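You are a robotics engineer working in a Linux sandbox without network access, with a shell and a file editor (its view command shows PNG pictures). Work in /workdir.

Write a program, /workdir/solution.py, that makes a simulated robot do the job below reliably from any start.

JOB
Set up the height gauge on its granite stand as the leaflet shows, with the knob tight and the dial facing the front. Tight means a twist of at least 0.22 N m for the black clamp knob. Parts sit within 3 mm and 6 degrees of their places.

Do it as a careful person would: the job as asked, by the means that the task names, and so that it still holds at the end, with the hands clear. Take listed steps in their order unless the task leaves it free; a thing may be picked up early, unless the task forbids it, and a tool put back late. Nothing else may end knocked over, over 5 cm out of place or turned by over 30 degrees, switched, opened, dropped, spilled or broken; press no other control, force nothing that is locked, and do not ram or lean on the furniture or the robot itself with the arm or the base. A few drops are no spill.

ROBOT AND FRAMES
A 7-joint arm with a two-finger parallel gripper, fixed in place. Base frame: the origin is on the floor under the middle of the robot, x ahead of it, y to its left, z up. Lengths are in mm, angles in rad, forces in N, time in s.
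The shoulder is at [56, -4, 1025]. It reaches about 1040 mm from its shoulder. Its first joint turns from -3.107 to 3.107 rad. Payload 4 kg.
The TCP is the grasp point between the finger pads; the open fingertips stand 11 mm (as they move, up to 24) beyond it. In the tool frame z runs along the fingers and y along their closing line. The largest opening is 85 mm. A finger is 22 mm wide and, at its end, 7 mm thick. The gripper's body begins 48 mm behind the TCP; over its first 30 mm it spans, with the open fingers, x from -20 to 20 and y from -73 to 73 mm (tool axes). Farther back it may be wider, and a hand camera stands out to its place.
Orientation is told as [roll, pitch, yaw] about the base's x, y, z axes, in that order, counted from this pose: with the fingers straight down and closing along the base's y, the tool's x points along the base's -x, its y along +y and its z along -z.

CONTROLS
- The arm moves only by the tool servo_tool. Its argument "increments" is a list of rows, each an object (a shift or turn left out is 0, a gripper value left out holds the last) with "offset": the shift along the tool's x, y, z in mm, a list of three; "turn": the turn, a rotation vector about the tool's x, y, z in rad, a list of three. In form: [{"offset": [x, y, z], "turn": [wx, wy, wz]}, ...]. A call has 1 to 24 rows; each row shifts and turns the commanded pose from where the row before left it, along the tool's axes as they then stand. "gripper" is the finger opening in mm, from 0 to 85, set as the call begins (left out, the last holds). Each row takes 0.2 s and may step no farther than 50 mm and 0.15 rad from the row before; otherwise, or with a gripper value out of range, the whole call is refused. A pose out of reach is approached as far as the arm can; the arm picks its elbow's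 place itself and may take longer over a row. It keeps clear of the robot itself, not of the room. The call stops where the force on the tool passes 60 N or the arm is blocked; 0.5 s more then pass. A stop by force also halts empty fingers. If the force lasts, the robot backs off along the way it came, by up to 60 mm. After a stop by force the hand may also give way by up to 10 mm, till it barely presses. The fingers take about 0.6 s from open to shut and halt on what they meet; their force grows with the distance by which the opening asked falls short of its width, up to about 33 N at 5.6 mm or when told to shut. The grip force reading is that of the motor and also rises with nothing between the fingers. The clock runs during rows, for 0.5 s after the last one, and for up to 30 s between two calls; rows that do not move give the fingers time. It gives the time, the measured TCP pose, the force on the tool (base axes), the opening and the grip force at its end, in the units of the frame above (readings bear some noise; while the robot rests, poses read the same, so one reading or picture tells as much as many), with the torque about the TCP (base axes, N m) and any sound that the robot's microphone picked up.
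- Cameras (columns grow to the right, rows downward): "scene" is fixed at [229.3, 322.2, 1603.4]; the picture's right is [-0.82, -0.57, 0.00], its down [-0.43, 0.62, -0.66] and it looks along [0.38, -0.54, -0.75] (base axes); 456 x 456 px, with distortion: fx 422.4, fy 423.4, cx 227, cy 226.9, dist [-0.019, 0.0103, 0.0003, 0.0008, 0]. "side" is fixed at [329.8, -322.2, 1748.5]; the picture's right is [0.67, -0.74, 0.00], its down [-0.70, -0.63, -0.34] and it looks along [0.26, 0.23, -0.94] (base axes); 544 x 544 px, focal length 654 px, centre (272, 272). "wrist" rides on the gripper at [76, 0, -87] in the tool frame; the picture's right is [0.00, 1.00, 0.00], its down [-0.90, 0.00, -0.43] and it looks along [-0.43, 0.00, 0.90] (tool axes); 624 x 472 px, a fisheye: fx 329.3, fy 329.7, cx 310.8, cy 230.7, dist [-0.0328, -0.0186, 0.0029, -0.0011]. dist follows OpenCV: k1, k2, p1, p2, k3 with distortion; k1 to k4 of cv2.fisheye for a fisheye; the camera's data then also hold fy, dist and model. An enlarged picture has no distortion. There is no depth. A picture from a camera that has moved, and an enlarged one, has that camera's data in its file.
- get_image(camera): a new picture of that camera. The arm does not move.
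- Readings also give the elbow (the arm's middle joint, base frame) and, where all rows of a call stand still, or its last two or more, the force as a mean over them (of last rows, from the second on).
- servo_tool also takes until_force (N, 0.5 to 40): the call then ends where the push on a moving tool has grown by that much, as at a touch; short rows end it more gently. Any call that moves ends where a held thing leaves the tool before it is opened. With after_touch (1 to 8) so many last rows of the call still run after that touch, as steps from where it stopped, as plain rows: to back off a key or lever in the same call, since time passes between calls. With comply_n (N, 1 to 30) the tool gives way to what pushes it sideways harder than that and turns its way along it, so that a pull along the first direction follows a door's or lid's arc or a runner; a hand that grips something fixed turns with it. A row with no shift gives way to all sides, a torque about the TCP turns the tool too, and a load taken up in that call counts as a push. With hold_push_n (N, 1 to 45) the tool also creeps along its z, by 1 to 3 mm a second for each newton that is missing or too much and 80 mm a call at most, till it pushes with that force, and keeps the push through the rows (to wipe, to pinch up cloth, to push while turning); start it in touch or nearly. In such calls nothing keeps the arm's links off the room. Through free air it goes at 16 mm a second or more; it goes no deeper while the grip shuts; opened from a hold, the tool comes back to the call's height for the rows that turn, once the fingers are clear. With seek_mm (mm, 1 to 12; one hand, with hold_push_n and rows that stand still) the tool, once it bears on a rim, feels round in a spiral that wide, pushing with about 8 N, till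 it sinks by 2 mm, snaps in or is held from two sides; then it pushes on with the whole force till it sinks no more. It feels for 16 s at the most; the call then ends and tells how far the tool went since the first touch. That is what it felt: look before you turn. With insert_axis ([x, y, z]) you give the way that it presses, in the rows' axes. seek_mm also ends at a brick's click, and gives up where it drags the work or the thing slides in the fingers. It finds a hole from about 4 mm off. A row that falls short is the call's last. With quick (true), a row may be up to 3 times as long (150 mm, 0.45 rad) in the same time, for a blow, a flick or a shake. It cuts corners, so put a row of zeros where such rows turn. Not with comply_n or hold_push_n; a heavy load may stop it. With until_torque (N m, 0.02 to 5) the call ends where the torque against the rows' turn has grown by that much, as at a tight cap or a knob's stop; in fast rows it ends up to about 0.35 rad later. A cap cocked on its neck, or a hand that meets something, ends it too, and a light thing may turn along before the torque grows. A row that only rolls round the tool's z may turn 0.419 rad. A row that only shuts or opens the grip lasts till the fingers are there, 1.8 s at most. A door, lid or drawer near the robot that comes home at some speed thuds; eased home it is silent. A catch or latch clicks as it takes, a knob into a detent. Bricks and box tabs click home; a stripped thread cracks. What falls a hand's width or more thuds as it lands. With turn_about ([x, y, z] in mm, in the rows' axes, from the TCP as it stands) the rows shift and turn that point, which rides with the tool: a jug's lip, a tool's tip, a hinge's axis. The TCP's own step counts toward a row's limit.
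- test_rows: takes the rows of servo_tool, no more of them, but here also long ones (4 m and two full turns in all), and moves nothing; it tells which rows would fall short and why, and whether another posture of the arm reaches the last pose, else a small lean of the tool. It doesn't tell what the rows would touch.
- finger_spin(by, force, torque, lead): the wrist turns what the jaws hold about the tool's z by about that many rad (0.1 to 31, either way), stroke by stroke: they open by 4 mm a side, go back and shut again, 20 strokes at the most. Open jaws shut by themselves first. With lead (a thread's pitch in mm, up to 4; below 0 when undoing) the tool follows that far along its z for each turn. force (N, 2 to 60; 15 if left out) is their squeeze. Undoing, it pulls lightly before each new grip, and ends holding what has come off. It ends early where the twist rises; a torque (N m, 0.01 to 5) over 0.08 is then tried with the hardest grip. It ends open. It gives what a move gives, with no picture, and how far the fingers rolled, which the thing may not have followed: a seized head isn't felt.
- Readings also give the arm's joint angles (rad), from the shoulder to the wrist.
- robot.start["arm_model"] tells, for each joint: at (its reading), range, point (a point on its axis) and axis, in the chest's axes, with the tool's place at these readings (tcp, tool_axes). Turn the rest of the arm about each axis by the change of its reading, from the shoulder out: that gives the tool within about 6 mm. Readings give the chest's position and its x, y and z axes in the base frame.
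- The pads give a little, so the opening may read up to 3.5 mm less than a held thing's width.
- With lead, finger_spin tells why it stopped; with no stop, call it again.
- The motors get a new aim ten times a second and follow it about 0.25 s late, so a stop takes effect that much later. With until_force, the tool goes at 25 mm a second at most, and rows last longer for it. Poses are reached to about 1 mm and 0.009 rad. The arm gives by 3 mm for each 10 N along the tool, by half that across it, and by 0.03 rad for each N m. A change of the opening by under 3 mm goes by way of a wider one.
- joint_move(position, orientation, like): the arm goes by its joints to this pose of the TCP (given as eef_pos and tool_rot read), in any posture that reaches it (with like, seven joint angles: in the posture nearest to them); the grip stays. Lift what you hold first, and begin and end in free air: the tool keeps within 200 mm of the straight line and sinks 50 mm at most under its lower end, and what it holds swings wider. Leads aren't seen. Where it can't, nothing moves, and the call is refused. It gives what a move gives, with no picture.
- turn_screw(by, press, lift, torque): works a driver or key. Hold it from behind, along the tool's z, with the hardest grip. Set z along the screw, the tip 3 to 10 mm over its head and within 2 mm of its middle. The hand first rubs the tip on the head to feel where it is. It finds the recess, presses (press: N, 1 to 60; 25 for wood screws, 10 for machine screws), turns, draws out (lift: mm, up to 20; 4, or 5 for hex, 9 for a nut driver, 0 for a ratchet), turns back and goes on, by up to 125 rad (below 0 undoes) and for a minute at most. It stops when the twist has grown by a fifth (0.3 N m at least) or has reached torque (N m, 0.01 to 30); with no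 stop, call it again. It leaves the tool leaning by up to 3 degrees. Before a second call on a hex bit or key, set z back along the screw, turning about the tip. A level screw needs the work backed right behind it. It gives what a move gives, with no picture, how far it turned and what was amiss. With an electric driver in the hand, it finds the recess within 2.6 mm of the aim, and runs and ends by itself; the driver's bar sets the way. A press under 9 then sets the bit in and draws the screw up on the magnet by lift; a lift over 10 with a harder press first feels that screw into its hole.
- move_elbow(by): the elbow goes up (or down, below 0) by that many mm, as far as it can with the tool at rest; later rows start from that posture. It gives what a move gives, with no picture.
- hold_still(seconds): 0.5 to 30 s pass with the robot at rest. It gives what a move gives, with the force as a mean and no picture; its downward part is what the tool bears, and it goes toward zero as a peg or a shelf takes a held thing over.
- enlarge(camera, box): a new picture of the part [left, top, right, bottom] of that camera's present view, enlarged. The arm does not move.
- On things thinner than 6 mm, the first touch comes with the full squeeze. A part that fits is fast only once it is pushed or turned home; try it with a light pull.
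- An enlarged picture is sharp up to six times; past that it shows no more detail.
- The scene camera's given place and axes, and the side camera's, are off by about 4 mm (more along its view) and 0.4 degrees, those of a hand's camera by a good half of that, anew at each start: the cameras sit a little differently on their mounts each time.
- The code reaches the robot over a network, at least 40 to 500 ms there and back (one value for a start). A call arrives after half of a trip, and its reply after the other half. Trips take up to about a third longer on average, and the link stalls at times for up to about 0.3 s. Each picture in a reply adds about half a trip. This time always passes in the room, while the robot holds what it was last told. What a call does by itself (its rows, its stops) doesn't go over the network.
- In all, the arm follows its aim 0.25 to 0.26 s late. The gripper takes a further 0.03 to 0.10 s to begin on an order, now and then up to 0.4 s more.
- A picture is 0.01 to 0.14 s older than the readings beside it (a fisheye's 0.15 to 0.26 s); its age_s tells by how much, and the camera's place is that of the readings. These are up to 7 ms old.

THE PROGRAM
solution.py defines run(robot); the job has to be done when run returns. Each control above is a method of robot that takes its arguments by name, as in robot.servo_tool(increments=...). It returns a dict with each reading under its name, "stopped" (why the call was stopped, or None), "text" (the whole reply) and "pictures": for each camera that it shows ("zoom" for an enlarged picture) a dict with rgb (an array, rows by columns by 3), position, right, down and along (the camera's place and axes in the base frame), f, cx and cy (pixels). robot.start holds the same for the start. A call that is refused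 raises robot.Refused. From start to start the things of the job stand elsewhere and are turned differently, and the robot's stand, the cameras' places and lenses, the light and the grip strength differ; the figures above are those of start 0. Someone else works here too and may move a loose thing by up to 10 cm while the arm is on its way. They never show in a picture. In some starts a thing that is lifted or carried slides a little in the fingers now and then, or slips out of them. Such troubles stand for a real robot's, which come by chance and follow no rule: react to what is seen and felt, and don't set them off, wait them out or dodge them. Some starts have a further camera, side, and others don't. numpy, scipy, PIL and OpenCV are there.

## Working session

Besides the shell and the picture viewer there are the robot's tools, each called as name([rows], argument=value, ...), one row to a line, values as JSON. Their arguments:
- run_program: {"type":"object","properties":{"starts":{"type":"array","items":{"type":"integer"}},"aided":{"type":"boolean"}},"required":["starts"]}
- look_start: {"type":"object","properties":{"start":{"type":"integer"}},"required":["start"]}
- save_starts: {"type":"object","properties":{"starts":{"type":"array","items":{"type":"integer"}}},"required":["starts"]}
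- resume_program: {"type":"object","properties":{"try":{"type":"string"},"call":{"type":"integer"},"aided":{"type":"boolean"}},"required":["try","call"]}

Start 0 reads:
clock: 0.0
eef_pos: [286.9, -359.2, 1103.1]
tool_rot: [0.0, 0.0, 0.0]
contact_force: [-0.1, 0.0, 0.1]
wrist_torque: [0.01, 0.02, 0.02]
gripper_width: 84.9
grasp_force: 0.1
joint angles: [-0.728, 0.271, 0.393, 1.372, -0.103, 1.518, -2.028]
elbow: [140.5, -82.1, 1430.2]
chest position: [-0.1, 0.1, 1024.9]
chest axes: [[1.0, 0.0004, 0.0], [-0.0004, 1.0, 0.0], [0.0, 0.0, 1.0]]
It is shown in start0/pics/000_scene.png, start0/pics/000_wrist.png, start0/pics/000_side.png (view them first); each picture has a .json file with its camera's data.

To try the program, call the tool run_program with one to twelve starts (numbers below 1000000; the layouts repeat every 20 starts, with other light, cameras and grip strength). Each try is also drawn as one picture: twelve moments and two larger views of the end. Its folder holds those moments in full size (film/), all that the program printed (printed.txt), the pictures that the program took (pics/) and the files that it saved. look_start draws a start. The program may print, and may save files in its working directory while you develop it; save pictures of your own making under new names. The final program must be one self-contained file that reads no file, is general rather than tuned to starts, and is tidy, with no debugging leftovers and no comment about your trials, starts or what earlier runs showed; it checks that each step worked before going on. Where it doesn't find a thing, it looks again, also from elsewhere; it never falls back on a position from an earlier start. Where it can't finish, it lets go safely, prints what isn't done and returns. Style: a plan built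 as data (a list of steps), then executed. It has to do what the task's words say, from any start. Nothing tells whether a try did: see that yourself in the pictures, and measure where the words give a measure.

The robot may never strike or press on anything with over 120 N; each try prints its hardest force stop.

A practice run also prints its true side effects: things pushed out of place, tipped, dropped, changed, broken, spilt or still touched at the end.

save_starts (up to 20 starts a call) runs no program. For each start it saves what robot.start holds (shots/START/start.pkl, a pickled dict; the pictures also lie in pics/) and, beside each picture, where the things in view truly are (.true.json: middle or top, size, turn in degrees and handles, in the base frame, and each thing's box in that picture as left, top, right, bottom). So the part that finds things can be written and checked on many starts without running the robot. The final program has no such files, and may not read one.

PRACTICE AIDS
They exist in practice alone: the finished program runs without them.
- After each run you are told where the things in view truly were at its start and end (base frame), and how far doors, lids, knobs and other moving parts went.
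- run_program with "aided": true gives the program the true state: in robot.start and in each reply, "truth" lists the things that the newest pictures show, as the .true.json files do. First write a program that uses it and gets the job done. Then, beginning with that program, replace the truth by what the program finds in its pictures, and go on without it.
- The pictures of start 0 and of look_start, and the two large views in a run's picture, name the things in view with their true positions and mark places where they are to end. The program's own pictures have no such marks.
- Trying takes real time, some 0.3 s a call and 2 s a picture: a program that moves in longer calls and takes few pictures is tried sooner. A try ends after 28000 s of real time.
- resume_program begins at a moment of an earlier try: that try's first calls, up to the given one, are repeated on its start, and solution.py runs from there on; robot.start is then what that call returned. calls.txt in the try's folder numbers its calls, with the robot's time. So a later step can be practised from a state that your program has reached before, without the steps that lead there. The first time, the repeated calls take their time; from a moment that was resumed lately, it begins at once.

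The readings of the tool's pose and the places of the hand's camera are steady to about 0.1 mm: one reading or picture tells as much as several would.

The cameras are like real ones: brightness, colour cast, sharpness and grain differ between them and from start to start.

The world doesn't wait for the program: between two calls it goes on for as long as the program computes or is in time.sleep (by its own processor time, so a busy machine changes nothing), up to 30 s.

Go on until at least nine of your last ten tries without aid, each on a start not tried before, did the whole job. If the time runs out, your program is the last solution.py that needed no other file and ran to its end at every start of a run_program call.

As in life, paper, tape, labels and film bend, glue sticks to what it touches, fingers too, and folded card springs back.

```bash
cd /workdir; ls -laR . | head -50; cat start0/pics/*.json
```

```text
.:
total 16
drwxr-xr-x  4 agent agent 4096 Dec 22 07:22 .
drwxr-xr-x 22 root  root  4096 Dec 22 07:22 ..
drwxr-xr-x  2 agent agent 4096 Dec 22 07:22 pics
drwxr-xr-x  3 agent agent 4096 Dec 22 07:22 start0

./pics:
total 8
drwxr-xr-x 2 agent agent 4096 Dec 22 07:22 .
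drwxr-xr-x 4 agent agent 4096 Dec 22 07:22 ..

./start0:
total 12
drwxr-xr-x 3 agent agent 4096 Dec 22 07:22 .
drwxr-xr-x 4 agent agent 4096 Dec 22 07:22 ..
drwxr-xr-x 2 agent agent 4096 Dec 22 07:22 pics

./start0/pics:
total 1056
drwxr-xr-x 2 agent agent   4096 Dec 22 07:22 .
drwxr-xr-x 3 agent agent   4096 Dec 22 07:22 ..
-rw-r--r-- 1 agent agent    274 Jan  1  1970 000_scene.json
-rw-r--r-- 1 agent agent 282771 Jan  1  1970 000_scene.png
-rw-r--r-- 1 agent agent    197 Jan  1  1970 000_side.json
-rw-r--r-- 1 agent agent 418689 Jan  1  1970 000_side.png
-rw-r--r-- 1 agent agent    273 Jan  1  1970 000_wrist.json
-rw-r--r-- 1 agent agent 349201 Jan  1  1970 000_wrist.png
{"position": [229.3, 322.2, 1603.4], "right": [-0.8208, -0.5712, 0.0], "down": [-0.4288, 0.6162, -0.6606], "along": [0.3773, -0.5422, -0.7507], "f": 422.4, "cx": 227.0, "cy": 226.9, "fy": 423.4, "dist": [-0.019, 0.0103, 0.0003, 0.0008, 0], "model": "radial", "age_s": 0.121}{"position": [329.8, -322.2, 1748.5], "right": [0.6695, -0.7428, 0.0], "down": [-0.6974, -0.6285, -0.3444], "along": [0.2559, 0.2306, -0.9388], "f": 654.1, "cx": 272.0, "cy": 272.0, "age_s": 0.128}{"position": [211.6, -359.5, 1190.2], "right": [-0.0018, 1.0, -0.0002], "down": [0.9034, 0.0016, 0.4288], "along": [0.4288, 0.0006, -0.9034], "f": 329.3, "cx": 310.8, "cy": 230.7, "fy": 329.7, "dist": [-0.0328, -0.0186, 0.0029, -0.0011], "model": "fisheye", "age_s": 0.222}
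```

View /workdir/start0/pics/000_scene.png

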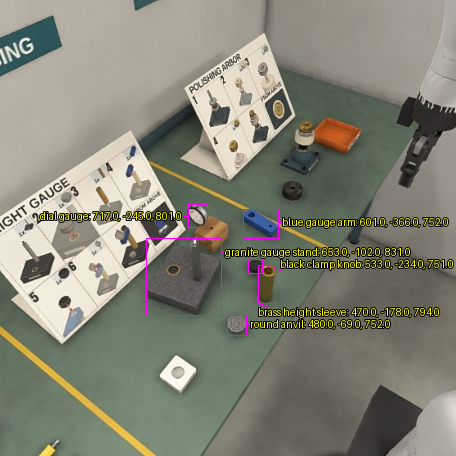

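View /workdir/start0/pics/000_wrist.png

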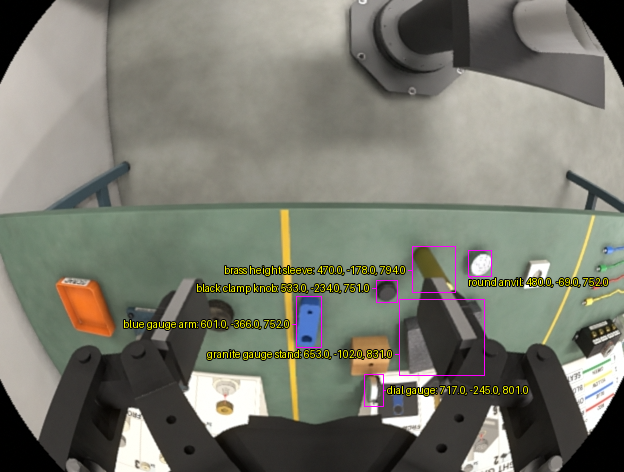

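View /workdir/start0/pics/000_side.png

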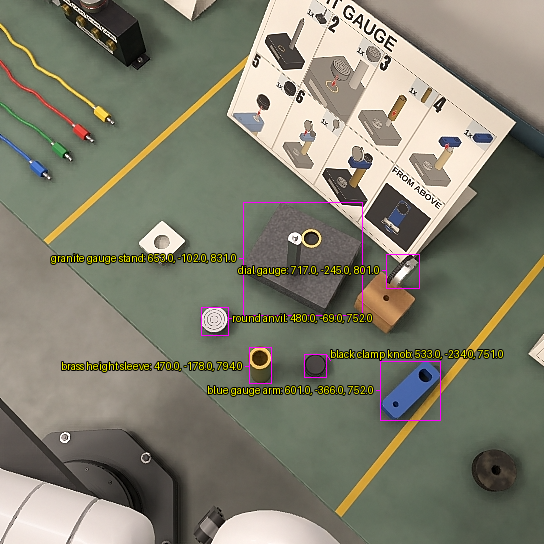

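save_starts(starts=[0,1,2,3,4,5,6,7,8,9,10,11,12,13,14,15,16,17,18,19])

```text
shots/0: start.pkl, pics/000_scene.true.json, pics/000_wrist.true.json, pics/000_side.true.json
shots/1: start.pkl, pics/000_scene.true.json, pics/000_wrist.true.json, pics/000_side.true.json
shots/2: start.pkl, pics/000_scene.true.json, pics/000_wrist.true.json, pics/000_side.true.json
shots/3: start.pkl, pics/000_scene.true.json, pics/000_wrist.true.json, pics/000_side.true.json
shots/4: start.pkl, pics/000_scene.true.json, pics/000_wrist.true.json, pics/000_side.true.json
shots/5: start.pkl, pics/000_scene.true.json, pics/000_wrist.true.json, pics/000_side.true.json
shots/6: start.pkl, pics/000_scene.true.json, pics/000_wrist.true.json, pics/000_side.true.json
shots/7: start.pkl, pics/000_scene.true.json, pics/000_wrist.true.json, pics/000_side.true.json
shots/8: start.pkl, pics/000_scene.true.json, pics/000_wrist.true.json, pics/000_side.true.json
shots/9: start.pkl, pics/000_scene.true.json, pics/000_wrist.true.json, pics/000_side.true.json
shots/10: start.pkl, pics/000_scene.true.json, pics/000_wrist.true.json, pics/000_side.true.json
shots/11: start.pkl, pics/000_scene.true.json, pics/000_wrist.true.json, pics/000_side.true.json
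shots/12: start.pkl, pics/000_scene.true.json, pics/000_wrist.true.json, pics/000_side.true.json
shots/13: start.pkl, pics/000_scene.true.json, pics/000_wrist.true.json, pics/000_side.true.json
shots/14: start.pkl, pics/000_scene.true.json, pics/000_wrist.true.json, pics/000_side.true.json
shots/15: start.pkl, pics/000_scene.true.json, pics/000_wrist.true.json, pics/000_side.true.json
shots/16: start.pkl, pics/000_scene.true.json, pics/000_wrist.true.json, pics/000_side.true.json
shots/17: start.pkl, pics/000_scene.true.json, pics/000_wrist.true.json, pics/000_side.true.json
shots/18: start.pkl, pics/000_scene.true.json, pics/000_wrist.true.json, pics/000_side.true.json
shots/19: start.pkl, pics/000_scene.true.json, pics/000_wrist.true.json, pics/000_side.true.json
```

```bash
cd /workdir; ls shots shots/0 shots/0/pics; cat shots/0/pics/*side.true.json; python -c "
import pickle
d=pickle.load(open('shots/0/start.pkl','rb'))
for k,v in d.items():
    if k!='pictures': print(k,v)
for k,v in d['pictures'].items(): print(k,{a:b for a,b in v.items() if a!='rgb'})
"; nproc; free -g; python -V; pip list 2>/dev/null
```

```text
shots:
0
1
10
11
12
13
14
15
16
17
18
19
2
3
4
5
6
7
8
9

shots/0:
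pics
start.pkl

shots/0/pics:
000_scene.json
000_scene.png
000_scene.true.json
000_side.json
000_side.png
000_side.true.json
000_wrist.json
000_wrist.png
000_wrist.true.json
{"time_s": 0.0, "things": [{"name": "granite gauge stand", "centre": [653.0, -102.0, 831.0], "size": [150.0, 130.0, 182.0], "yaw": 103.0, "tilt": 0, "foot_top_z": [740.0, 922.0], "box": [243, 202, 362, 315]}, {"name": "round anvil", "centre": [480.0, -69.0, 752.0], "size": [42.0, 42.0, 24.0], "yaw": 65.0, "tilt": 0, "foot_top_z": [740.0, 764.0], "box": [201, 307, 228, 335]}, {"name": "brass height sleeve", "centre": [470.0, -178.0, 794.0], "size": [32.0, 32.0, 108.0], "yaw": -98.0, "tilt": 0, "foot_top_z": [740.0, 848.0], "box": [249, 347, 271, 383]}, {"name": "blue gauge arm", "centre": [601.0, -366.0, 752.0], "size": [34.0, 100.0, 24.0], "yaw": -96.0, "tilt": 0, "foot_top_z": [740.0, 764.0], "box": [380, 361, 440, 420]}, {"name": "dial gauge", "centre": [717.0, -245.0, 801.0], "size": [56.0, 19.0, 107.0], "yaw": 177.0, "tilt": 4, "foot_top_z": [746.0, 856.0], "box": [386, 254, 419, 288]}, {"name": "black clamp knob", "centre": [533.0, -234.0, 751.0], "size": [34.0, 34.0, 22.0], "yaw": -99.0, "tilt": 0, "foot_top_z": [740.0, 762.0], "box": [304, 354, 326, 377]}]}stopped None
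text clock: 0.0
eef_pos: [286.9, -359.2, 1103.1]
tool_rot: [0.0, 0.0, 0.0]
contact_force: [-0.1, 0.0, 0.1]
wrist_torque: [0.01, 0.02, 0.02]
gripper_width: 84.9
grasp_force: 0.1
joint angles: [-0.728, 0.271, 0.393, 1.372, -0.103, 1.518, -2.028]
elbow: [140.5, -82.1, 1430.2]
chest position: [-0.1, 0.1, 1024.9]
chest axes: [[1.0, 0.0004, 0.0], [-0.0004, 1.0, 0.0], [0.0, 0.0, 1.0]]
clock 0.0
eef_pos [286.9, -359.2, 1103.1]
tool_rot [0.0, 0.0, 0.0]
contact_force [-0.1, 0.0, 0.1]
wrist_torque [0.01, 0.02, 0.02]
gripper_width 84.9
grasp_force 0.1
joint angles [-0.728, 0.271, 0.393, 1.372, -0.103, 1.518, -2.028]
elbow [140.5, -82.1, 1430.2]
chest position [-0.1, 0.1, 1024.9]
chest axes [[1.0, 0.0004, 0.0], [-0.0004, 1.0, 0.0], [0.0, 0.0, 1.0]]
arm_model {'at': [-0.7271, 0.27088, 0.39287, 1.37165, -0.1028, 1.51913, -2.02895], 'range': [[-3.05433, 3.05433], [-2.19911, 2.19911], [-3.05433, 3.05433], [0.03491, 2.53073], [-3.05433, 3.05433], [-2.04204, 2.04204], [-3.05433, 3.05433]], 'point': [[60.0, 0.0, -128.4], [56.4, -4.0, 0.0], [94.2, -46.2, 202.7], [142.0, -80.7, 404.8], [239.7, -264.6, 393.4], [286.7, -359.4, 387.9], [286.9, -359.3, 220.4]], 'axis': [[0.0, 0.0, 1.0], [0.6647, 0.7471, 0.0], [-0.1999, 0.1778, -0.9636], [0.8897, 0.445, -0.1024], [-0.442, 0.8955, 0.0517], [0.8967, 0.4426, 0.0], [0.0, 0.0, 1.0]], 'slides': [False, False, False, False, False, False, False], 'tcp': [286.9, -359.3, 78.4], 'tool_axes': [[-1.0, -0.0004, 0.0], [-0.0004, 1.0, 0.0], [0.0, 0.0, -1.0]]}
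scene {'position': array([ 229.3,  322.2, 1603.4]), 'right': array([-0.8208, -0.5712,  0.    ]), 'down': array([-0.4288,  0.6162, -0.6606]), 'along': array([ 0.3773, -0.5422, -0.7507]), 'f': 422.4, 'cx': 227.0, 'cy': 226.9, 'fy': 423.4, 'dist': array([-0.019 ,  0.0103,  0.0003,  0.0008,  0.    ]), 'model': 'radial', 'age_s': 0.121}
wrist {'position': array([ 211.6, -359.5, 1190.2]), 'right': array([-1.8e-03,  1.0e+00, -2.0e-04]), 'down': array([0.9034, 0.0016, 0.4288]), 'along': array([ 4.288e-01,  6.000e-04, -9.034e-01]), 'f': 329.3, 'cx': 310.8, 'cy': 230.7, 'fy': 329.7, 'dist': array([-0.0328, -0.0186,  0.0029, -0.0011]), 'model': 'fisheye', 'age_s': 0.222}
side {'position': array([ 329.8, -322.2, 1748.5]), 'right': array([ 0.6695, -0.7428,  0.    ]), 'down': array([-0.6974, -0.6285, -0.3444]), 'along': array([ 0.2559,  0.2306, -0.9388]), 'f': 654.1, 'cx': 272.0, 'cy': 272.0, 'age_s': 0.128}
2
               total        used        free      shared  buff/cache   available
Mem:               3           0           3           0           0           3
Swap:              0           0           0
Python 3.13.15
```

```bash
cd /workdir; python -c "
import json,pickle,numpy as np
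for s in range(20):
    d=pickle.load(open(f'shots/{s}/start.pkl','rb'))
    print(s,d['eef_pos'],d['tool_rot'],d['chest position'],list(d['pictures']), d['arm_model']['point'][1], d['joint angles'])
    T={}
    for c in ['scene','side','wrist']:
        try:
            for t in json.load(open(f'shots/{s}/pics/000_{c}.true.json'))['things']: T[t['name']]=t
        except Exception as e: print(e)
    for k,t in sorted(T.items()): print('    ',k,t['centre'],t['size'],t['yaw'],t['tilt'],t['foot_top_z'], {a:b for a,b in t.items() if a not in ('name','centre','size','yaw','tilt','foot_top_z','box')})
"; python -c "import cv2,scipy,numpy,PIL; print(cv2.__version__,scipy.__version__,numpy.__version__,PIL.__version__)"; python -c "import matplotlib"
```

```text
0 [286.9, -359.2, 1103.1] [0.0, 0.0, 0.0] [-0.1, 0.1, 1024.9] ['scene', 'wrist', 'side'] [56.4, -4.0, 0.0] [-0.728, 0.271, 0.393, 1.372, -0.103, 1.518, -2.028]
     black clamp knob [533.0, -234.0, 751.0] [34.0, 34.0, 22.0] -99.0 0 [740.0, 762.0] {}
     blue gauge arm [601.0, -366.0, 752.0] [34.0, 100.0, 24.0] -96.0 0 [740.0, 764.0] {}
     brass height sleeve [470.0, -178.0, 794.0] [32.0, 32.0, 108.0] -98.0 0 [740.0, 848.0] {}
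     dial gauge [717.0, -245.0, 801.0] [56.0, 19.0, 107.0] 177.0 4 [746.0, 856.0] {}
     granite gauge stand [653.0, -102.0, 831.0] [150.0, 130.0, 182.0] 103.0 0 [740.0, 922.0] {}
     round anvil [480.0, -69.0, 752.0] [42.0, 42.0, 24.0] 65.0 0 [740.0, 764.0] {}
1 [367.1, -237.7, 1080.0] [0.0, 0.0, 0.002] [-0.0, -0.2, 1024.8] ['scene', 'wrist', 'side'] [57.9, -4.9, 0.0] [-0.405, 0.185, 0.318, 1.55, -0.058, 1.417, -2.414]
     black clamp knob [426.0, -210.0, 751.0] [34.0, 34.0, 22.0] -104.0 0 [740.0, 762.0] {}
     blue gauge arm [388.0, -7.0, 752.0] [34.0, 100.0, 24.0] -107.0 0 [740.0, 764.0] {}
     brass hand nut [540.0, -580.0, 869.0] [36.0, 36.0, 19.0] -90.0 0 [860.0, 879.0] {}
     brass height sleeve [617.0, 163.0, 794.0] [32.0, 32.0, 108.0] -152.0 0 [740.0, 848.0] {}
     dial gauge [582.0, -182.0, 801.0] [56.0, 19.0, 107.0] -106.0 0 [748.0, 855.0] {}
     gauge holder [582.0, -182.0, 764.0] [70.0, 60.0, 48.0] -106.0 0 [740.0, 788.0] {}
     granite gauge stand [550.0, -4.0, 831.0] [150.0, 130.0, 182.0] -96.0 0 [740.0, 922.0] {}
     round anvil [513.0, 234.0, 752.0] [42.0, 42.0, 24.0] 22.0 0 [740.0, 764.0] {}
     steel flange [540.0, -580.0, 854.0] [42.0, 42.0, 11.0] -90.0 0 [849.0, 860.0] {}
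     worn felt [490.0, -430.0, 752.0] [58.0, 58.0, 25.0] -90.0 0 [740.0, 765.0] {}
2 [328.3, -321.7, 1061.2] [0.0, 0.0, 0.002] [-0.0, 0.1, 1024.9] ['scene', 'wrist', 'side'] [55.9, -3.4, 0.0] [-0.878, 0.265, 0.003, 1.497, -0.002, 1.377, -2.26]
     black clamp knob [501.0, -162.0, 751.0] [34.0, 34.0, 22.0] -36.0 0 [740.0, 762.0] {}
     blue gauge arm [371.0, -84.0, 752.0] [34.0, 100.0, 24.0] 166.0 0 [740.0, 764.0] {}
     brass hand nut [540.0, -580.0, 869.0] [36.0, 36.0, 19.0] -90.0 0 [860.0, 879.0] {}
     brass height sleeve [634.0, 8.0, 794.0] [32.0, 32.0, 108.0] 59.0 0 [740.0, 848.0] {}
     dial gauge [620.0, -167.0, 801.0] [56.0, 19.0, 107.0] -98.0 0 [748.0, 855.0] {}
     gauge holder [620.0, -167.0, 764.0] [70.0, 60.0, 48.0] -98.0 0 [740.0, 788.0] {}
     granite gauge stand [530.0, 30.0, 831.0] [150.0, 130.0, 182.0] -90.0 0 [740.0, 922.0] {}
     new felt [540.0, -580.0, 836.0] [58.0, 58.0, 25.0] -90.0 0 [824.0, 849.0] {}
     round anvil [387.0, 28.0, 752.0] [42.0, 42.0, 24.0] -117.0 0 [740.0, 764.0] {}
     steel flange [540.0, -580.0, 854.0] [42.0, 42.0, 11.0] -90.0 0 [849.0, 860.0] {}
     worn felt [490.0, -430.0, 752.0] [58.0, 58.0, 25.0] -90.0 0 [740.0, 765.0] {}
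3 [458.6, -291.8, 1062.7] [0.0, -0.002, 0.002] [-0.0, -0.0, 1024.8] ['scene', 'wrist', 'side'] [58.2, -5.1, 0.0] [-0.339, 0.463, 0.501, 1.244, -0.218, 1.485, -2.328]
     anvil holder [470.0, -10.0, 747.0] [56.0, 56.0, 14.0] -90.0 0 [740.0, 754.0] {}
     black clamp knob [382.0, -393.0, 751.0] [34.0, 34.0, 22.0] -37.0 0 [740.0, 762.0] {}
     blue gauge arm [449.0, -197.0, 752.0] [34.0, 100.0, 24.0] 15.0 0 [740.0, 764.0] {}
     brass height sleeve [543.0, -303.0, 794.0] [32.0, 32.0, 108.0] -26.0 0 [740.0, 848.0] {}
     dial gauge [645.0, -386.0, 801.0] [56.0, 19.0, 107.0] -77.0 0 [748.0, 855.0] {}
     gauge holder [645.0, -386.0, 764.0] [70.0, 60.0, 48.0] -77.0 0 [740.0, 788.0] {}
     granite gauge stand [609.0, -166.0, 831.0] [150.0, 130.0, 182.0] -26.0 0 [740.0, 922.0] {}
     leaflet [828.0, -196.0, 873.0] [420.0, 193.0, 265.0] -89.0 0 [740.0, 1005.0] {}
     round anvil [591.0, 34.0, 752.0] [42.0, 42.0, 24.0] 32.0 0 [740.0, 764.0] {}
4 [459.3, -21.0, 1043.0] [0.0, 0.0, 0.0] [0.0, 0.1, 1024.7] ['scene', 'wrist', 'side'] [64.4, 3.1, 0.0] [2.196, -0.881, 1.309, 1.63, 0.857, 1.733, 2.302]
     anvil holder [570.0, 40.0, 747.0] [56.0, 56.0, 14.0] -90.0 0 [740.0, 754.0] {}
     black clamp knob [554.0, -268.0, 751.0] [34.0, 34.0, 22.0] 6.0 0 [740.0, 762.0] {}
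     blue gauge arm [538.0, -63.0, 752.0] [34.0, 100.0, 24.0] -6.0 0 [740.0, 764.0] {}
     blue hose plug [525.0, 294.0, 748.0] [16.0, 18.0, 51.0] -176.0 90 [740.0, 756.0] {}
     brass height sleeve [471.0, -65.0, 794.0] [32.0, 32.0, 108.0] -39.0 0 [740.0, 848.0] {}
     dial gauge [705.0, -314.0, 801.0] [56.0, 19.0, 107.0] -101.0 0 [748.0, 855.0] {}
     granite gauge stand [658.0, -129.0, 831.0] [150.0, 130.0, 182.0] -83.0 0 [740.0, 922.0] {}
     round anvil [697.0, 154.0, 752.0] [42.0, 42.0, 24.0] 70.0 0 [740.0, 764.0] {}
5 [510.5, -147.9, 1018.3] [0.0, 0.0, 0.0] [-0.1, -0.1, 1025.0] ['scene', 'wrist', 'side'] [60.8, -5.3, 0.0] [0.159, 0.478, 0.763, 1.436, -0.332, 1.358, -2.524]
     anvil holder [520.0, 90.0, 747.0] [56.0, 56.0, 14.0] -90.0 0 [740.0, 754.0] {}
     black clamp knob [583.0, -237.0, 751.0] [34.0, 34.0, 22.0] 22.0 0 [740.0, 762.0] {}
     blue gauge arm [462.0, -240.0, 752.0] [34.0, 100.0, 24.0] -147.0 0 [740.0, 764.0] {}
     brass height sleeve [477.0, -100.0, 794.0] [32.0, 32.0, 108.0] -119.0 0 [740.0, 848.0] {}
     dial gauge [671.0, -295.0, 801.0] [56.0, 19.0, 107.0] -67.0 0 [748.0, 855.0] {}
     gauge holder [671.0, -295.0, 764.0] [70.0, 60.0, 48.0] -67.0 0 [740.0, 788.0] {}
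     granite gauge stand [627.0, -95.0, 831.0] [150.0, 130.0, 182.0] -97.0 0 [740.0, 922.0] {}
     round anvil [688.0, 69.0, 752.0] [42.0, 42.0, 24.0] 28.0 0 [740.0, 764.0] {}
6 [422.3, -110.8, 1079.2] [0.0, 0.0, 0.0] [0.1, 0.1, 1025.0] ['scene', 'wrist', 'side'] [61.3, -5.2, 0.0] [0.25, 0.178, 0.67, 1.588, -0.112, 1.415, -2.71]
     anvil holder [570.0, 140.0, 747.0] [56.0, 56.0, 14.0] -90.0 0 [740.0, 754.0] {}
     black clamp knob [609.0, -230.0, 751.0] [34.0, 34.0, 22.0] 47.0 0 [740.0, 762.0] {}
     blue gauge arm [536.0, 24.0, 752.0] [34.0, 100.0, 24.0] -96.0 0 [740.0, 764.0] {}
     brass height sleeve [551.0, -101.0, 794.0] [32.0, 32.0, 108.0] -48.0 0 [740.0, 848.0] {}
     dial gauge [711.0, -237.0, 801.0] [56.0, 19.0, 107.0] -107.0 0 [748.0, 855.0] {}
     gauge holder [711.0, -237.0, 764.0] [70.0, 60.0, 48.0] -107.0 0 [740.0, 788.0] {}
     granite gauge stand [703.0, -44.0, 831.0] [150.0, 130.0, 182.0] -112.0 0 [740.0, 922.0] {}
     round anvil [766.0, 99.0, 752.0] [42.0, 42.0, 24.0] 178.0 0 [740.0, 764.0] {}
7 [458.9, 27.1, 1099.5] [0.0, 0.0, 0.0] [-0.0, 0.1, 1024.9] ['scene', 'wrist', 'side'] [56.2, -3.8, 0.0] [-0.778, 0.614, -1.546, 1.424, 0.62, 1.676, 2.456]
     anvil holder [470.0, 140.0, 747.0] [56.0, 56.0, 14.0] -90.0 0 [740.0, 754.0] {}
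     black clamp knob [568.0, -271.0, 751.0] [34.0, 34.0, 22.0] -132.0 0 [740.0, 762.0] {}
     blue gauge arm [396.0, 4.0, 752.0] [34.0, 100.0, 24.0] 1.0 0 [740.0, 764.0] {}
     brass height sleeve [486.0, -181.0, 794.0] [32.0, 32.0, 108.0] 76.0 0 [740.0, 848.0] {}
     dial gauge [602.0, -162.0, 801.0] [56.0, 19.0, 107.0] -108.0 0 [748.0, 855.0] {}
     gauge holder [602.0, -162.0, 764.0] [70.0, 60.0, 48.0] -108.0 0 [740.0, 788.0] {}
     granite gauge stand [570.0, -1.0, 831.0] [150.0, 130.0, 182.0] -106.0 0 [740.0, 922.0] {}
     leaflet [797.0, -64.0, 873.0] [420.0, 193.0, 265.0] -86.0 0 [740.0, 1005.0] {}
     round anvil [583.0, 266.0, 752.0] [42.0, 42.0, 24.0] -32.0 0 [740.0, 764.0] {}
8 [435.6, 147.2, 1041.2] [0.0, 0.0, 0.0] [-0.1, -0.1, 1024.7] ['scene', 'wrist', 'side'] [58.1, -5.0, 0.0] [-0.356, 0.419, -1.061, 1.573, 0.372, 1.368, 2.4]
     anvil holder [520.0, 190.0, 747.0] [56.0, 56.0, 14.0] -90.0 0 [740.0, 754.0] {}
     black clamp knob [462.0, -205.0, 751.0] [34.0, 34.0, 22.0] -84.0 0 [740.0, 762.0] {}
     blue gauge arm [488.0, -63.0, 752.0] [34.0, 100.0, 24.0] -53.0 0 [740.0, 764.0] {}
     blue hose plug [475.0, 445.0, 748.0] [16.0, 18.0, 51.0] -176.0 90 [740.0, 756.0] {}
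     brass height sleeve [634.0, 190.0, 794.0] [32.0, 32.0, 108.0] -36.0 0 [740.0, 848.0] {}
     dial gauge [682.0, -190.0, 801.0] [56.0, 19.0, 107.0] -78.0 0 [748.0, 855.0] {}
     granite gauge stand [639.0, 22.0, 831.0] [150.0, 130.0, 182.0] 77.0 0 [740.0, 922.0] {}
     green hose plug [525.0, 445.0, 748.0] [16.0, 18.0, 51.0] -176.0 90 [740.0, 756.0] {}
     red hose plug [575.0, 445.0, 748.0] [16.0, 18.0, 51.0] -176.0 90 [740.0, 756.0] {}
     round anvil [507.0, 30.0, 752.0] [42.0, 42.0, 24.0] 147.0 0 [740.0, 764.0] {}
9 [358.6, -283.2, 1021.3] [0.0, 0.0, 0.0] [0.1, -0.0, 1024.7] ['scene', 'wrist', 'side'] [56.4, -4.0, 0.0] [-0.73, 0.272, 0.044, 1.62, -0.012, 1.25, -2.367]
     black clamp knob [584.0, -228.0, 751.0] [34.0, 34.0, 22.0] 145.0 0 [740.0, 762.0] {}
     blue gauge arm [491.0, -217.0, 752.0] [34.0, 100.0, 24.0] 45.0 0 [740.0, 764.0] {}
     brass height sleeve [695.0, 123.0, 794.0] [32.0, 32.0, 108.0] -126.0 0 [740.0, 848.0] {}
     dial gauge [704.0, -203.0, 801.0] [56.0, 19.0, 107.0] -66.0 0 [748.0, 855.0] {}
     gauge holder [705.0, -203.0, 764.0] [70.0, 60.0, 48.0] -66.0 0 [740.0, 788.0] {}
     granite gauge stand [663.0, -29.0, 831.0] [150.0, 130.0, 182.0] -92.0 0 [740.0, 922.0] {}
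     round anvil [525.0, 65.0, 752.0] [42.0, 42.0, 24.0] 93.0 0 [740.0, 764.0] {}
     worn felt [590.0, -480.0, 752.0] [58.0, 58.0, 25.0] -90.0 0 [740.0, 765.0] {}
10 [525.7, -42.0, 1011.0] [0.0, 0.0, 0.0] [0.1, -0.1, 1024.8] ['scene', 'wrist', 'side'] [62.1, -4.9, 0.0] [0.41, 0.475, 0.789, 1.477, -0.34, 1.332, -2.737]
     anvil holder [570.0, 90.0, 747.0] [56.0, 56.0, 14.0] -90.0 0 [740.0, 754.0] {}
     black clamp knob [684.0, -243.0, 751.0] [34.0, 34.0, 22.0] 118.0 0 [740.0, 762.0] {}
     blue gauge arm [499.0, -216.0, 752.0] [34.0, 100.0, 24.0] 34.0 0 [740.0, 764.0] {}
     brass height sleeve [659.0, 140.0, 794.0] [32.0, 32.0, 108.0] -51.0 0 [740.0, 848.0] {}
     dial gauge [769.0, -258.0, 801.0] [56.0, 19.0, 107.0] -76.0 0 [748.0, 855.0] {}
     gauge holder [769.0, -258.0, 764.0] [70.0, 60.0, 48.0] -76.0 0 [740.0, 788.0] {}
     granite gauge stand [697.0, -91.0, 831.0] [150.0, 130.0, 182.0] 169.0 0 [740.0, 922.0] {}
     round anvil [679.0, 62.0, 752.0] [42.0, 42.0, 24.0] 47.0 0 [740.0, 764.0] {}
11 [484.8, -245.6, 1002.1] [0.0, 0.0, 0.002] [0.2, 0.1, 1024.8] ['scene', 'wrist', 'side'] [58.9, -5.3, 0.0] [-0.213, 0.489, 0.504, 1.407, -0.237, 1.307, -2.41]
     anvil holder [520.0, 90.0, 747.0] [56.0, 56.0, 14.0] -90.0 0 [740.0, 754.0] {}
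     black clamp knob [515.0, -311.0, 751.0] [34.0, 34.0, 22.0] 10.0 0 [740.0, 762.0] {}
     blue gauge arm [443.0, 43.0, 752.0] [34.0, 100.0, 24.0] 2.0 0 [740.0, 764.0] {}
     brass height sleeve [460.0, -159.0, 794.0] [32.0, 32.0, 108.0] -151.0 0 [740.0, 848.0] {}
     dial gauge [735.0, -222.0, 801.0] [56.0, 19.0, 107.0] -92.0 0 [748.0, 855.0] {}
     gauge holder [735.0, -222.0, 764.0] [70.0, 60.0, 48.0] -92.0 0 [740.0, 788.0] {}
     granite gauge stand [671.0, -90.0, 831.0] [150.0, 130.0, 182.0] 87.0 0 [740.0, 922.0] {}
     round anvil [541.0, -88.0, 752.0] [42.0, 42.0, 24.0] 132.0 0 [740.0, 764.0] {}
     worn felt [590.0, -530.0, 752.0] [58.0, 58.0, 25.0] -90.0 0 [740.0, 765.0] {}
12 [457.4, 46.7, 1100.2] [0.0, 0.0, 0.0] [0.0, 0.1, 1024.8] ['scene', 'wrist', 'side'] [56.4, -4.0, 0.0] [-0.73, 0.614, -1.545, 1.421, 0.618, 1.677, 2.407]
     anvil holder [420.0, 40.0, 747.0] [56.0, 56.0, 14.0] -90.0 0 [740.0, 754.0] {}
     black clamp knob [396.0, -307.0, 751.0] [34.0, 34.0, 22.0] -90.0 0 [740.0, 762.0] {}
     blue gauge arm [643.0, -397.0, 752.0] [34.0, 100.0, 24.0] -49.0 0 [740.0, 764.0] {}
     blue hose plug [375.0, 295.0, 748.0] [16.0, 18.0, 51.0] -176.0 90 [740.0, 756.0] {}
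     brass height sleeve [439.0, 170.0, 794.0] [32.0, 32.0, 108.0] -6.0 0 [740.0, 848.0] {}
     dial gauge [638.0, -195.0, 749.0] [56.0, 19.0, 107.0] -174.0 90 [740.0, 758.0] {}
     granite gauge stand [501.0, -117.0, 831.0] [150.0, 130.0, 182.0] 158.0 0 [740.0, 922.0] {}
     green hose plug [425.0, 295.0, 748.0] [16.0, 18.0, 51.0] -176.0 90 [740.0, 756.0] {}
     leaflet [790.0, -70.0, 873.0] [420.0, 193.0, 265.0] -91.0 0 [740.0, 1005.0] {}
     red hose plug [475.0, 295.0, 748.0] [16.0, 18.0, 51.0] -176.0 90 [740.0, 756.0] {}
     round anvil [357.0, -87.0, 752.0] [42.0, 42.0, 24.0] -57.0 0 [740.0, 764.0] {}
     yellow hose plug [525.0, 295.0, 748.0] [16.0, 18.0, 51.0] -176.0 90 [740.0, 756.0] {}
13 [452.1, -301.6, 1056.7] [0.0, 0.0, 0.0] [0.2, 0.1, 1025.0] ['scene', 'wrist', 'side'] [57.9, -4.9, 0.0] [-0.403, 0.461, 0.428, 1.255, -0.187, 1.464, -2.33]
     black clamp knob [656.0, -308.0, 751.0] [34.0, 34.0, 22.0] 50.0 0 [740.0, 762.0] {}
     blue gauge arm [559.0, -224.0, 752.0] [34.0, 100.0, 24.0] 81.0 0 [740.0, 764.0] {}
     brass height sleeve [668.0, 104.0, 794.0] [32.0, 32.0, 108.0] 107.0 0 [740.0, 848.0] {}
     dial gauge [744.0, -244.0, 801.0] [56.0, 19.0, 107.0] -115.0 0 [748.0, 855.0] {}
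     gauge holder [744.0, -245.0, 764.0] [70.0, 60.0, 48.0] -115.0 0 [740.0, 788.0] {}
     granite gauge stand [700.0, -95.0, 831.0] [150.0, 130.0, 182.0] 90.0 0 [740.0, 922.0] {}
     round anvil [750.0, 27.0, 752.0] [42.0, 42.0, 24.0] -52.0 0 [740.0, 764.0] {}
14 [338.6, -310.9, 1084.7] [0.0, 0.0, 0.0] [0.2, 0.0, 1024.8] ['scene', 'wrist', 'side'] [56.0, -3.6, 0.0] [-0.846, 0.253, -0.005, 1.438, 0.002, 1.45, -2.299]
     black clamp knob [571.0, -277.0, 751.0] [34.0, 34.0, 22.0] 53.0 0 [740.0, 762.0] {}
     blue gauge arm [547.0, -140.0, 752.0] [34.0, 100.0, 24.0] -49.0 0 [740.0, 764.0] {}
     brass height sleeve [708.0, 177.0, 794.0] [32.0, 32.0, 108.0] -97.0 0 [740.0, 848.0] {}
     dial gauge [752.0, -170.0, 801.0] [56.0, 19.0, 107.0] -92.0 0 [748.0, 855.0] {}
     granite gauge stand [714.0, -4.0, 831.0] [150.0, 130.0, 182.0] -108.0 0 [740.0, 922.0] {}
     round anvil [522.0, 2.0, 752.0] [42.0, 42.0, 24.0] 158.0 0 [740.0, 764.0] {}
15 [493.9, -25.8, 1073.3] [0.0, 0.0, 0.0] [-0.1, 0.0, 1024.7] ['scene', 'wrist', 'side'] [64.2, 3.4, 0.0] [2.25, -0.771, 1.484, 1.443, 0.78, 1.723, 2.491]
     anvil holder [470.0, 190.0, 747.0] [56.0, 56.0, 14.0] -90.0 0 [740.0, 754.0] {}
     black clamp knob [654.0, -221.0, 751.0] [34.0, 34.0, 22.0] 96.0 0 [740.0, 762.0] {}
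     blue gauge arm [398.0, 185.0, 752.0] [34.0, 100.0, 24.0] 169.0 0 [740.0, 764.0] {}
     brass height sleeve [518.0, 268.0, 794.0] [32.0, 32.0, 108.0] 96.0 0 [740.0, 848.0] {}
     dial gauge [543.0, -114.0, 801.0] [56.0, 19.0, 107.0] -111.0 0 [748.0, 855.0] {}
     gauge holder [543.0, -115.0, 764.0] [70.0, 60.0, 48.0] -111.0 0 [740.0, 788.0] {}
     granite gauge stand [589.0, 46.0, 831.0] [150.0, 130.0, 182.0] -129.0 0 [740.0, 922.0] {}
     leaflet [827.0, 2.0, 873.0] [420.0, 193.0, 265.0] -90.0 0 [740.0, 1005.0] {}
     round anvil [589.0, 269.0, 752.0] [42.0, 42.0, 24.0] -93.0 0 [740.0, 764.0] {}
16 [379.5, 259.5, 1090.1] [0.0, 0.0, 0.0] [0.0, -0.0, 1024.9] ['scene', 'wrist', 'side'] [62.5, -4.8, 0.0] [0.476, 0.253, -0.269, 1.435, 0.066, 1.464, 2.396]
     anvil holder [470.0, 190.0, 747.0] [56.0, 56.0, 14.0] -90.0 0 [740.0, 754.0] {}
     black clamp knob [478.0, -89.0, 751.0] [34.0, 34.0, 22.0] 27.0 0 [740.0, 762.0] {}
     blue gauge arm [625.0, 181.0, 752.0] [34.0, 100.0, 24.0] -108.0 0 [740.0, 764.0] {}
     blue hose plug [425.0, 445.0, 748.0] [16.0, 18.0, 51.0] -176.0 90 [740.0, 756.0] {}
     brass height sleeve [553.0, 329.0, 794.0] [32.0, 32.0, 108.0] -138.0 0 [740.0, 848.0] {}
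     dial gauge [693.0, -167.0, 801.0] [56.0, 19.0, 107.0] -126.0 0 [748.0, 855.0] {}
     granite gauge stand [625.0, 17.0, 831.0] [150.0, 130.0, 182.0] -101.0 0 [740.0, 922.0] {}
     green hose plug [475.0, 445.0, 748.0] [16.0, 18.0, 51.0] -176.0 90 [740.0, 756.0] {}
     red hose plug [525.0, 445.0, 748.0] [16.0, 18.0, 51.0] -176.0 90 [740.0, 756.0] {}
     round anvil [421.0, 292.0, 752.0] [42.0, 42.0, 24.0] 51.0 0 [740.0, 764.0] {}
     yellow hose plug [575.0, 445.0, 748.0] [16.0, 18.0, 51.0] -176.0 90 [740.0, 756.0] {}
17 [456.3, 295.6, 1052.1] [0.002, -0.002, 0.0] [0.1, -0.1, 1024.8] ['scene', 'wrist', 'side'] [62.8, -4.6, 0.0] [0.541, 0.456, -0.159, 1.253, 0.07, 1.436, 2.447]
     anvil holder [520.0, 140.0, 747.0] [56.0, 56.0, 14.0] -90.0 0 [740.0, 754.0] {}
     black clamp knob [732.0, -240.0, 751.0] [34.0, 34.0, 22.0] -110.0 0 [740.0, 762.0] {}
     blue gauge arm [472.0, -204.0, 752.0] [34.0, 100.0, 24.0] 155.0 0 [740.0, 764.0] {}
     blue hose plug [475.0, 395.0, 748.0] [16.0, 18.0, 51.0] -176.0 90 [740.0, 756.0] {}
     brass height sleeve [607.0, 176.0, 794.0] [32.0, 32.0, 108.0] 151.0 0 [740.0, 848.0] {}
     dial gauge [657.0, -171.0, 801.0] [56.0, 19.0, 107.0] -94.0 0 [748.0, 855.0] {}
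     granite gauge stand [623.0, 7.0, 831.0] [150.0, 130.0, 182.0] -99.0 0 [740.0, 922.0] {}
     green hose plug [525.0, 395.0, 748.0] [16.0, 18.0, 51.0] -176.0 90 [740.0, 756.0] {}
     red hose plug [575.0, 395.0, 748.0] [16.0, 18.0, 51.0] -176.0 90 [740.0, 756.0] {}
     round anvil [475.0, 44.0, 752.0] [42.0, 42.0, 24.0] -18.0 0 [740.0, 764.0] {}
     yellow hose plug [625.0, 395.0, 748.0] [16.0, 18.0, 51.0] -176.0 90 [740.0, 756.0] {}
18 [396.8, 232.1, 1104.2] [0.0, 0.0, 0.0] [-0.1, 0.0, 1024.8] ['scene', 'wrist', 'side'] [61.9, -5.0, 0.0] [0.36, 0.248, -0.321, 1.4, 0.077, 1.506, 2.464]
     anvil holder [470.0, 190.0, 747.0] [56.0, 56.0, 14.0] -90.0 0 [740.0, 754.0] {}
     black clamp knob [459.0, -148.0, 751.0] [34.0, 34.0, 22.0] 65.0 0 [740.0, 762.0] {}
     blue gauge arm [550.0, -167.0, 752.0] [34.0, 100.0, 24.0] 169.0 0 [740.0, 764.0] {}
     blue hose plug [425.0, 445.0, 748.0] [16.0, 18.0, 51.0] -176.0 90 [740.0, 756.0] {}
     brass height sleeve [405.0, 137.0, 794.0] [32.0, 32.0, 108.0] -159.0 0 [740.0, 848.0] {}
     dial gauge [632.0, -195.0, 801.0] [56.0, 19.0, 107.0] -75.0 0 [748.0, 855.0] {}
     granite gauge stand [610.0, 66.0, 831.0] [150.0, 130.0, 182.0] -102.0 0 [740.0, 922.0] {}
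     green hose plug [475.0, 445.0, 748.0] [16.0, 18.0, 51.0] -176.0 90 [740.0, 756.0] {}
     red hose plug [525.0, 445.0, 748.0] [16.0, 18.0, 51.0] -176.0 90 [740.0, 756.0] {}
     round anvil [440.0, 58.0, 752.0] [42.0, 42.0, 24.0] 77.0 0 [740.0, 764.0] {}
19 [351.3, -297.0, 1017.4] [0.0, 0.0, 0.0] [-0.1, 0.2, 1024.8] ['scene', 'wrist', 'side'] [56.2, -3.8, 0.0] [-0.784, 0.284, 0.021, 1.616, -0.005, 1.241, -2.337]
     black clamp knob [518.0, -285.0, 751.0] [34.0, 34.0, 22.0] 153.0 0 [740.0, 762.0] {}
     blue gauge arm [431.0, -121.0, 752.0] [34.0, 100.0, 24.0] -149.0 0 [740.0, 764.0] {}
     brass height sleeve [656.0, 37.0, 794.0] [32.0, 32.0, 108.0] 127.0 0 [740.0, 848.0] {}
     dial gauge [645.0, -280.0, 801.0] [56.0, 19.0, 107.0] -107.0 0 [748.0, 855.0] {}
     gauge holder [645.0, -280.0, 764.0] [70.0, 60.0, 48.0] -107.0 0 [740.0, 788.0] {}
     granite gauge stand [589.0, -99.0, 831.0] [150.0, 130.0, 182.0] -106.0 0 [740.0, 922.0] {}
     round anvil [520.0, 172.0, 752.0] [42.0, 42.0, 24.0] -176.0 0 [740.0, 764.0] {}
     worn felt [540.0, -530.0, 752.0] [58.0, 58.0, 25.0] -90.0 0 [740.0, 765.0] {}
4.12.0 1.16.1 2.3.5 12.3.0Traceback (most recent call last):
  File "<string>", line 1, in <module>
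    import matplotlib
ModuleNotFoundError: No module named 'matplotlib'
```

```bash
cd /workdir; python -c "
from PIL import Image
import glob
for c,n in [('scene',456),('side',456)]:
  for part in range(2):
    M=Image.new('RGB',(4*n,3*n))
    for i in range(10):
        s=part*10+i
        M.paste(Image.open(f'shots/{s}/pics/000_{c}.png').resize((n,n)),((i%4)*n,(i//4)*n))
    M.save(f'pics/m_{c}{part}.png')
"
```

```text
(no output)
```

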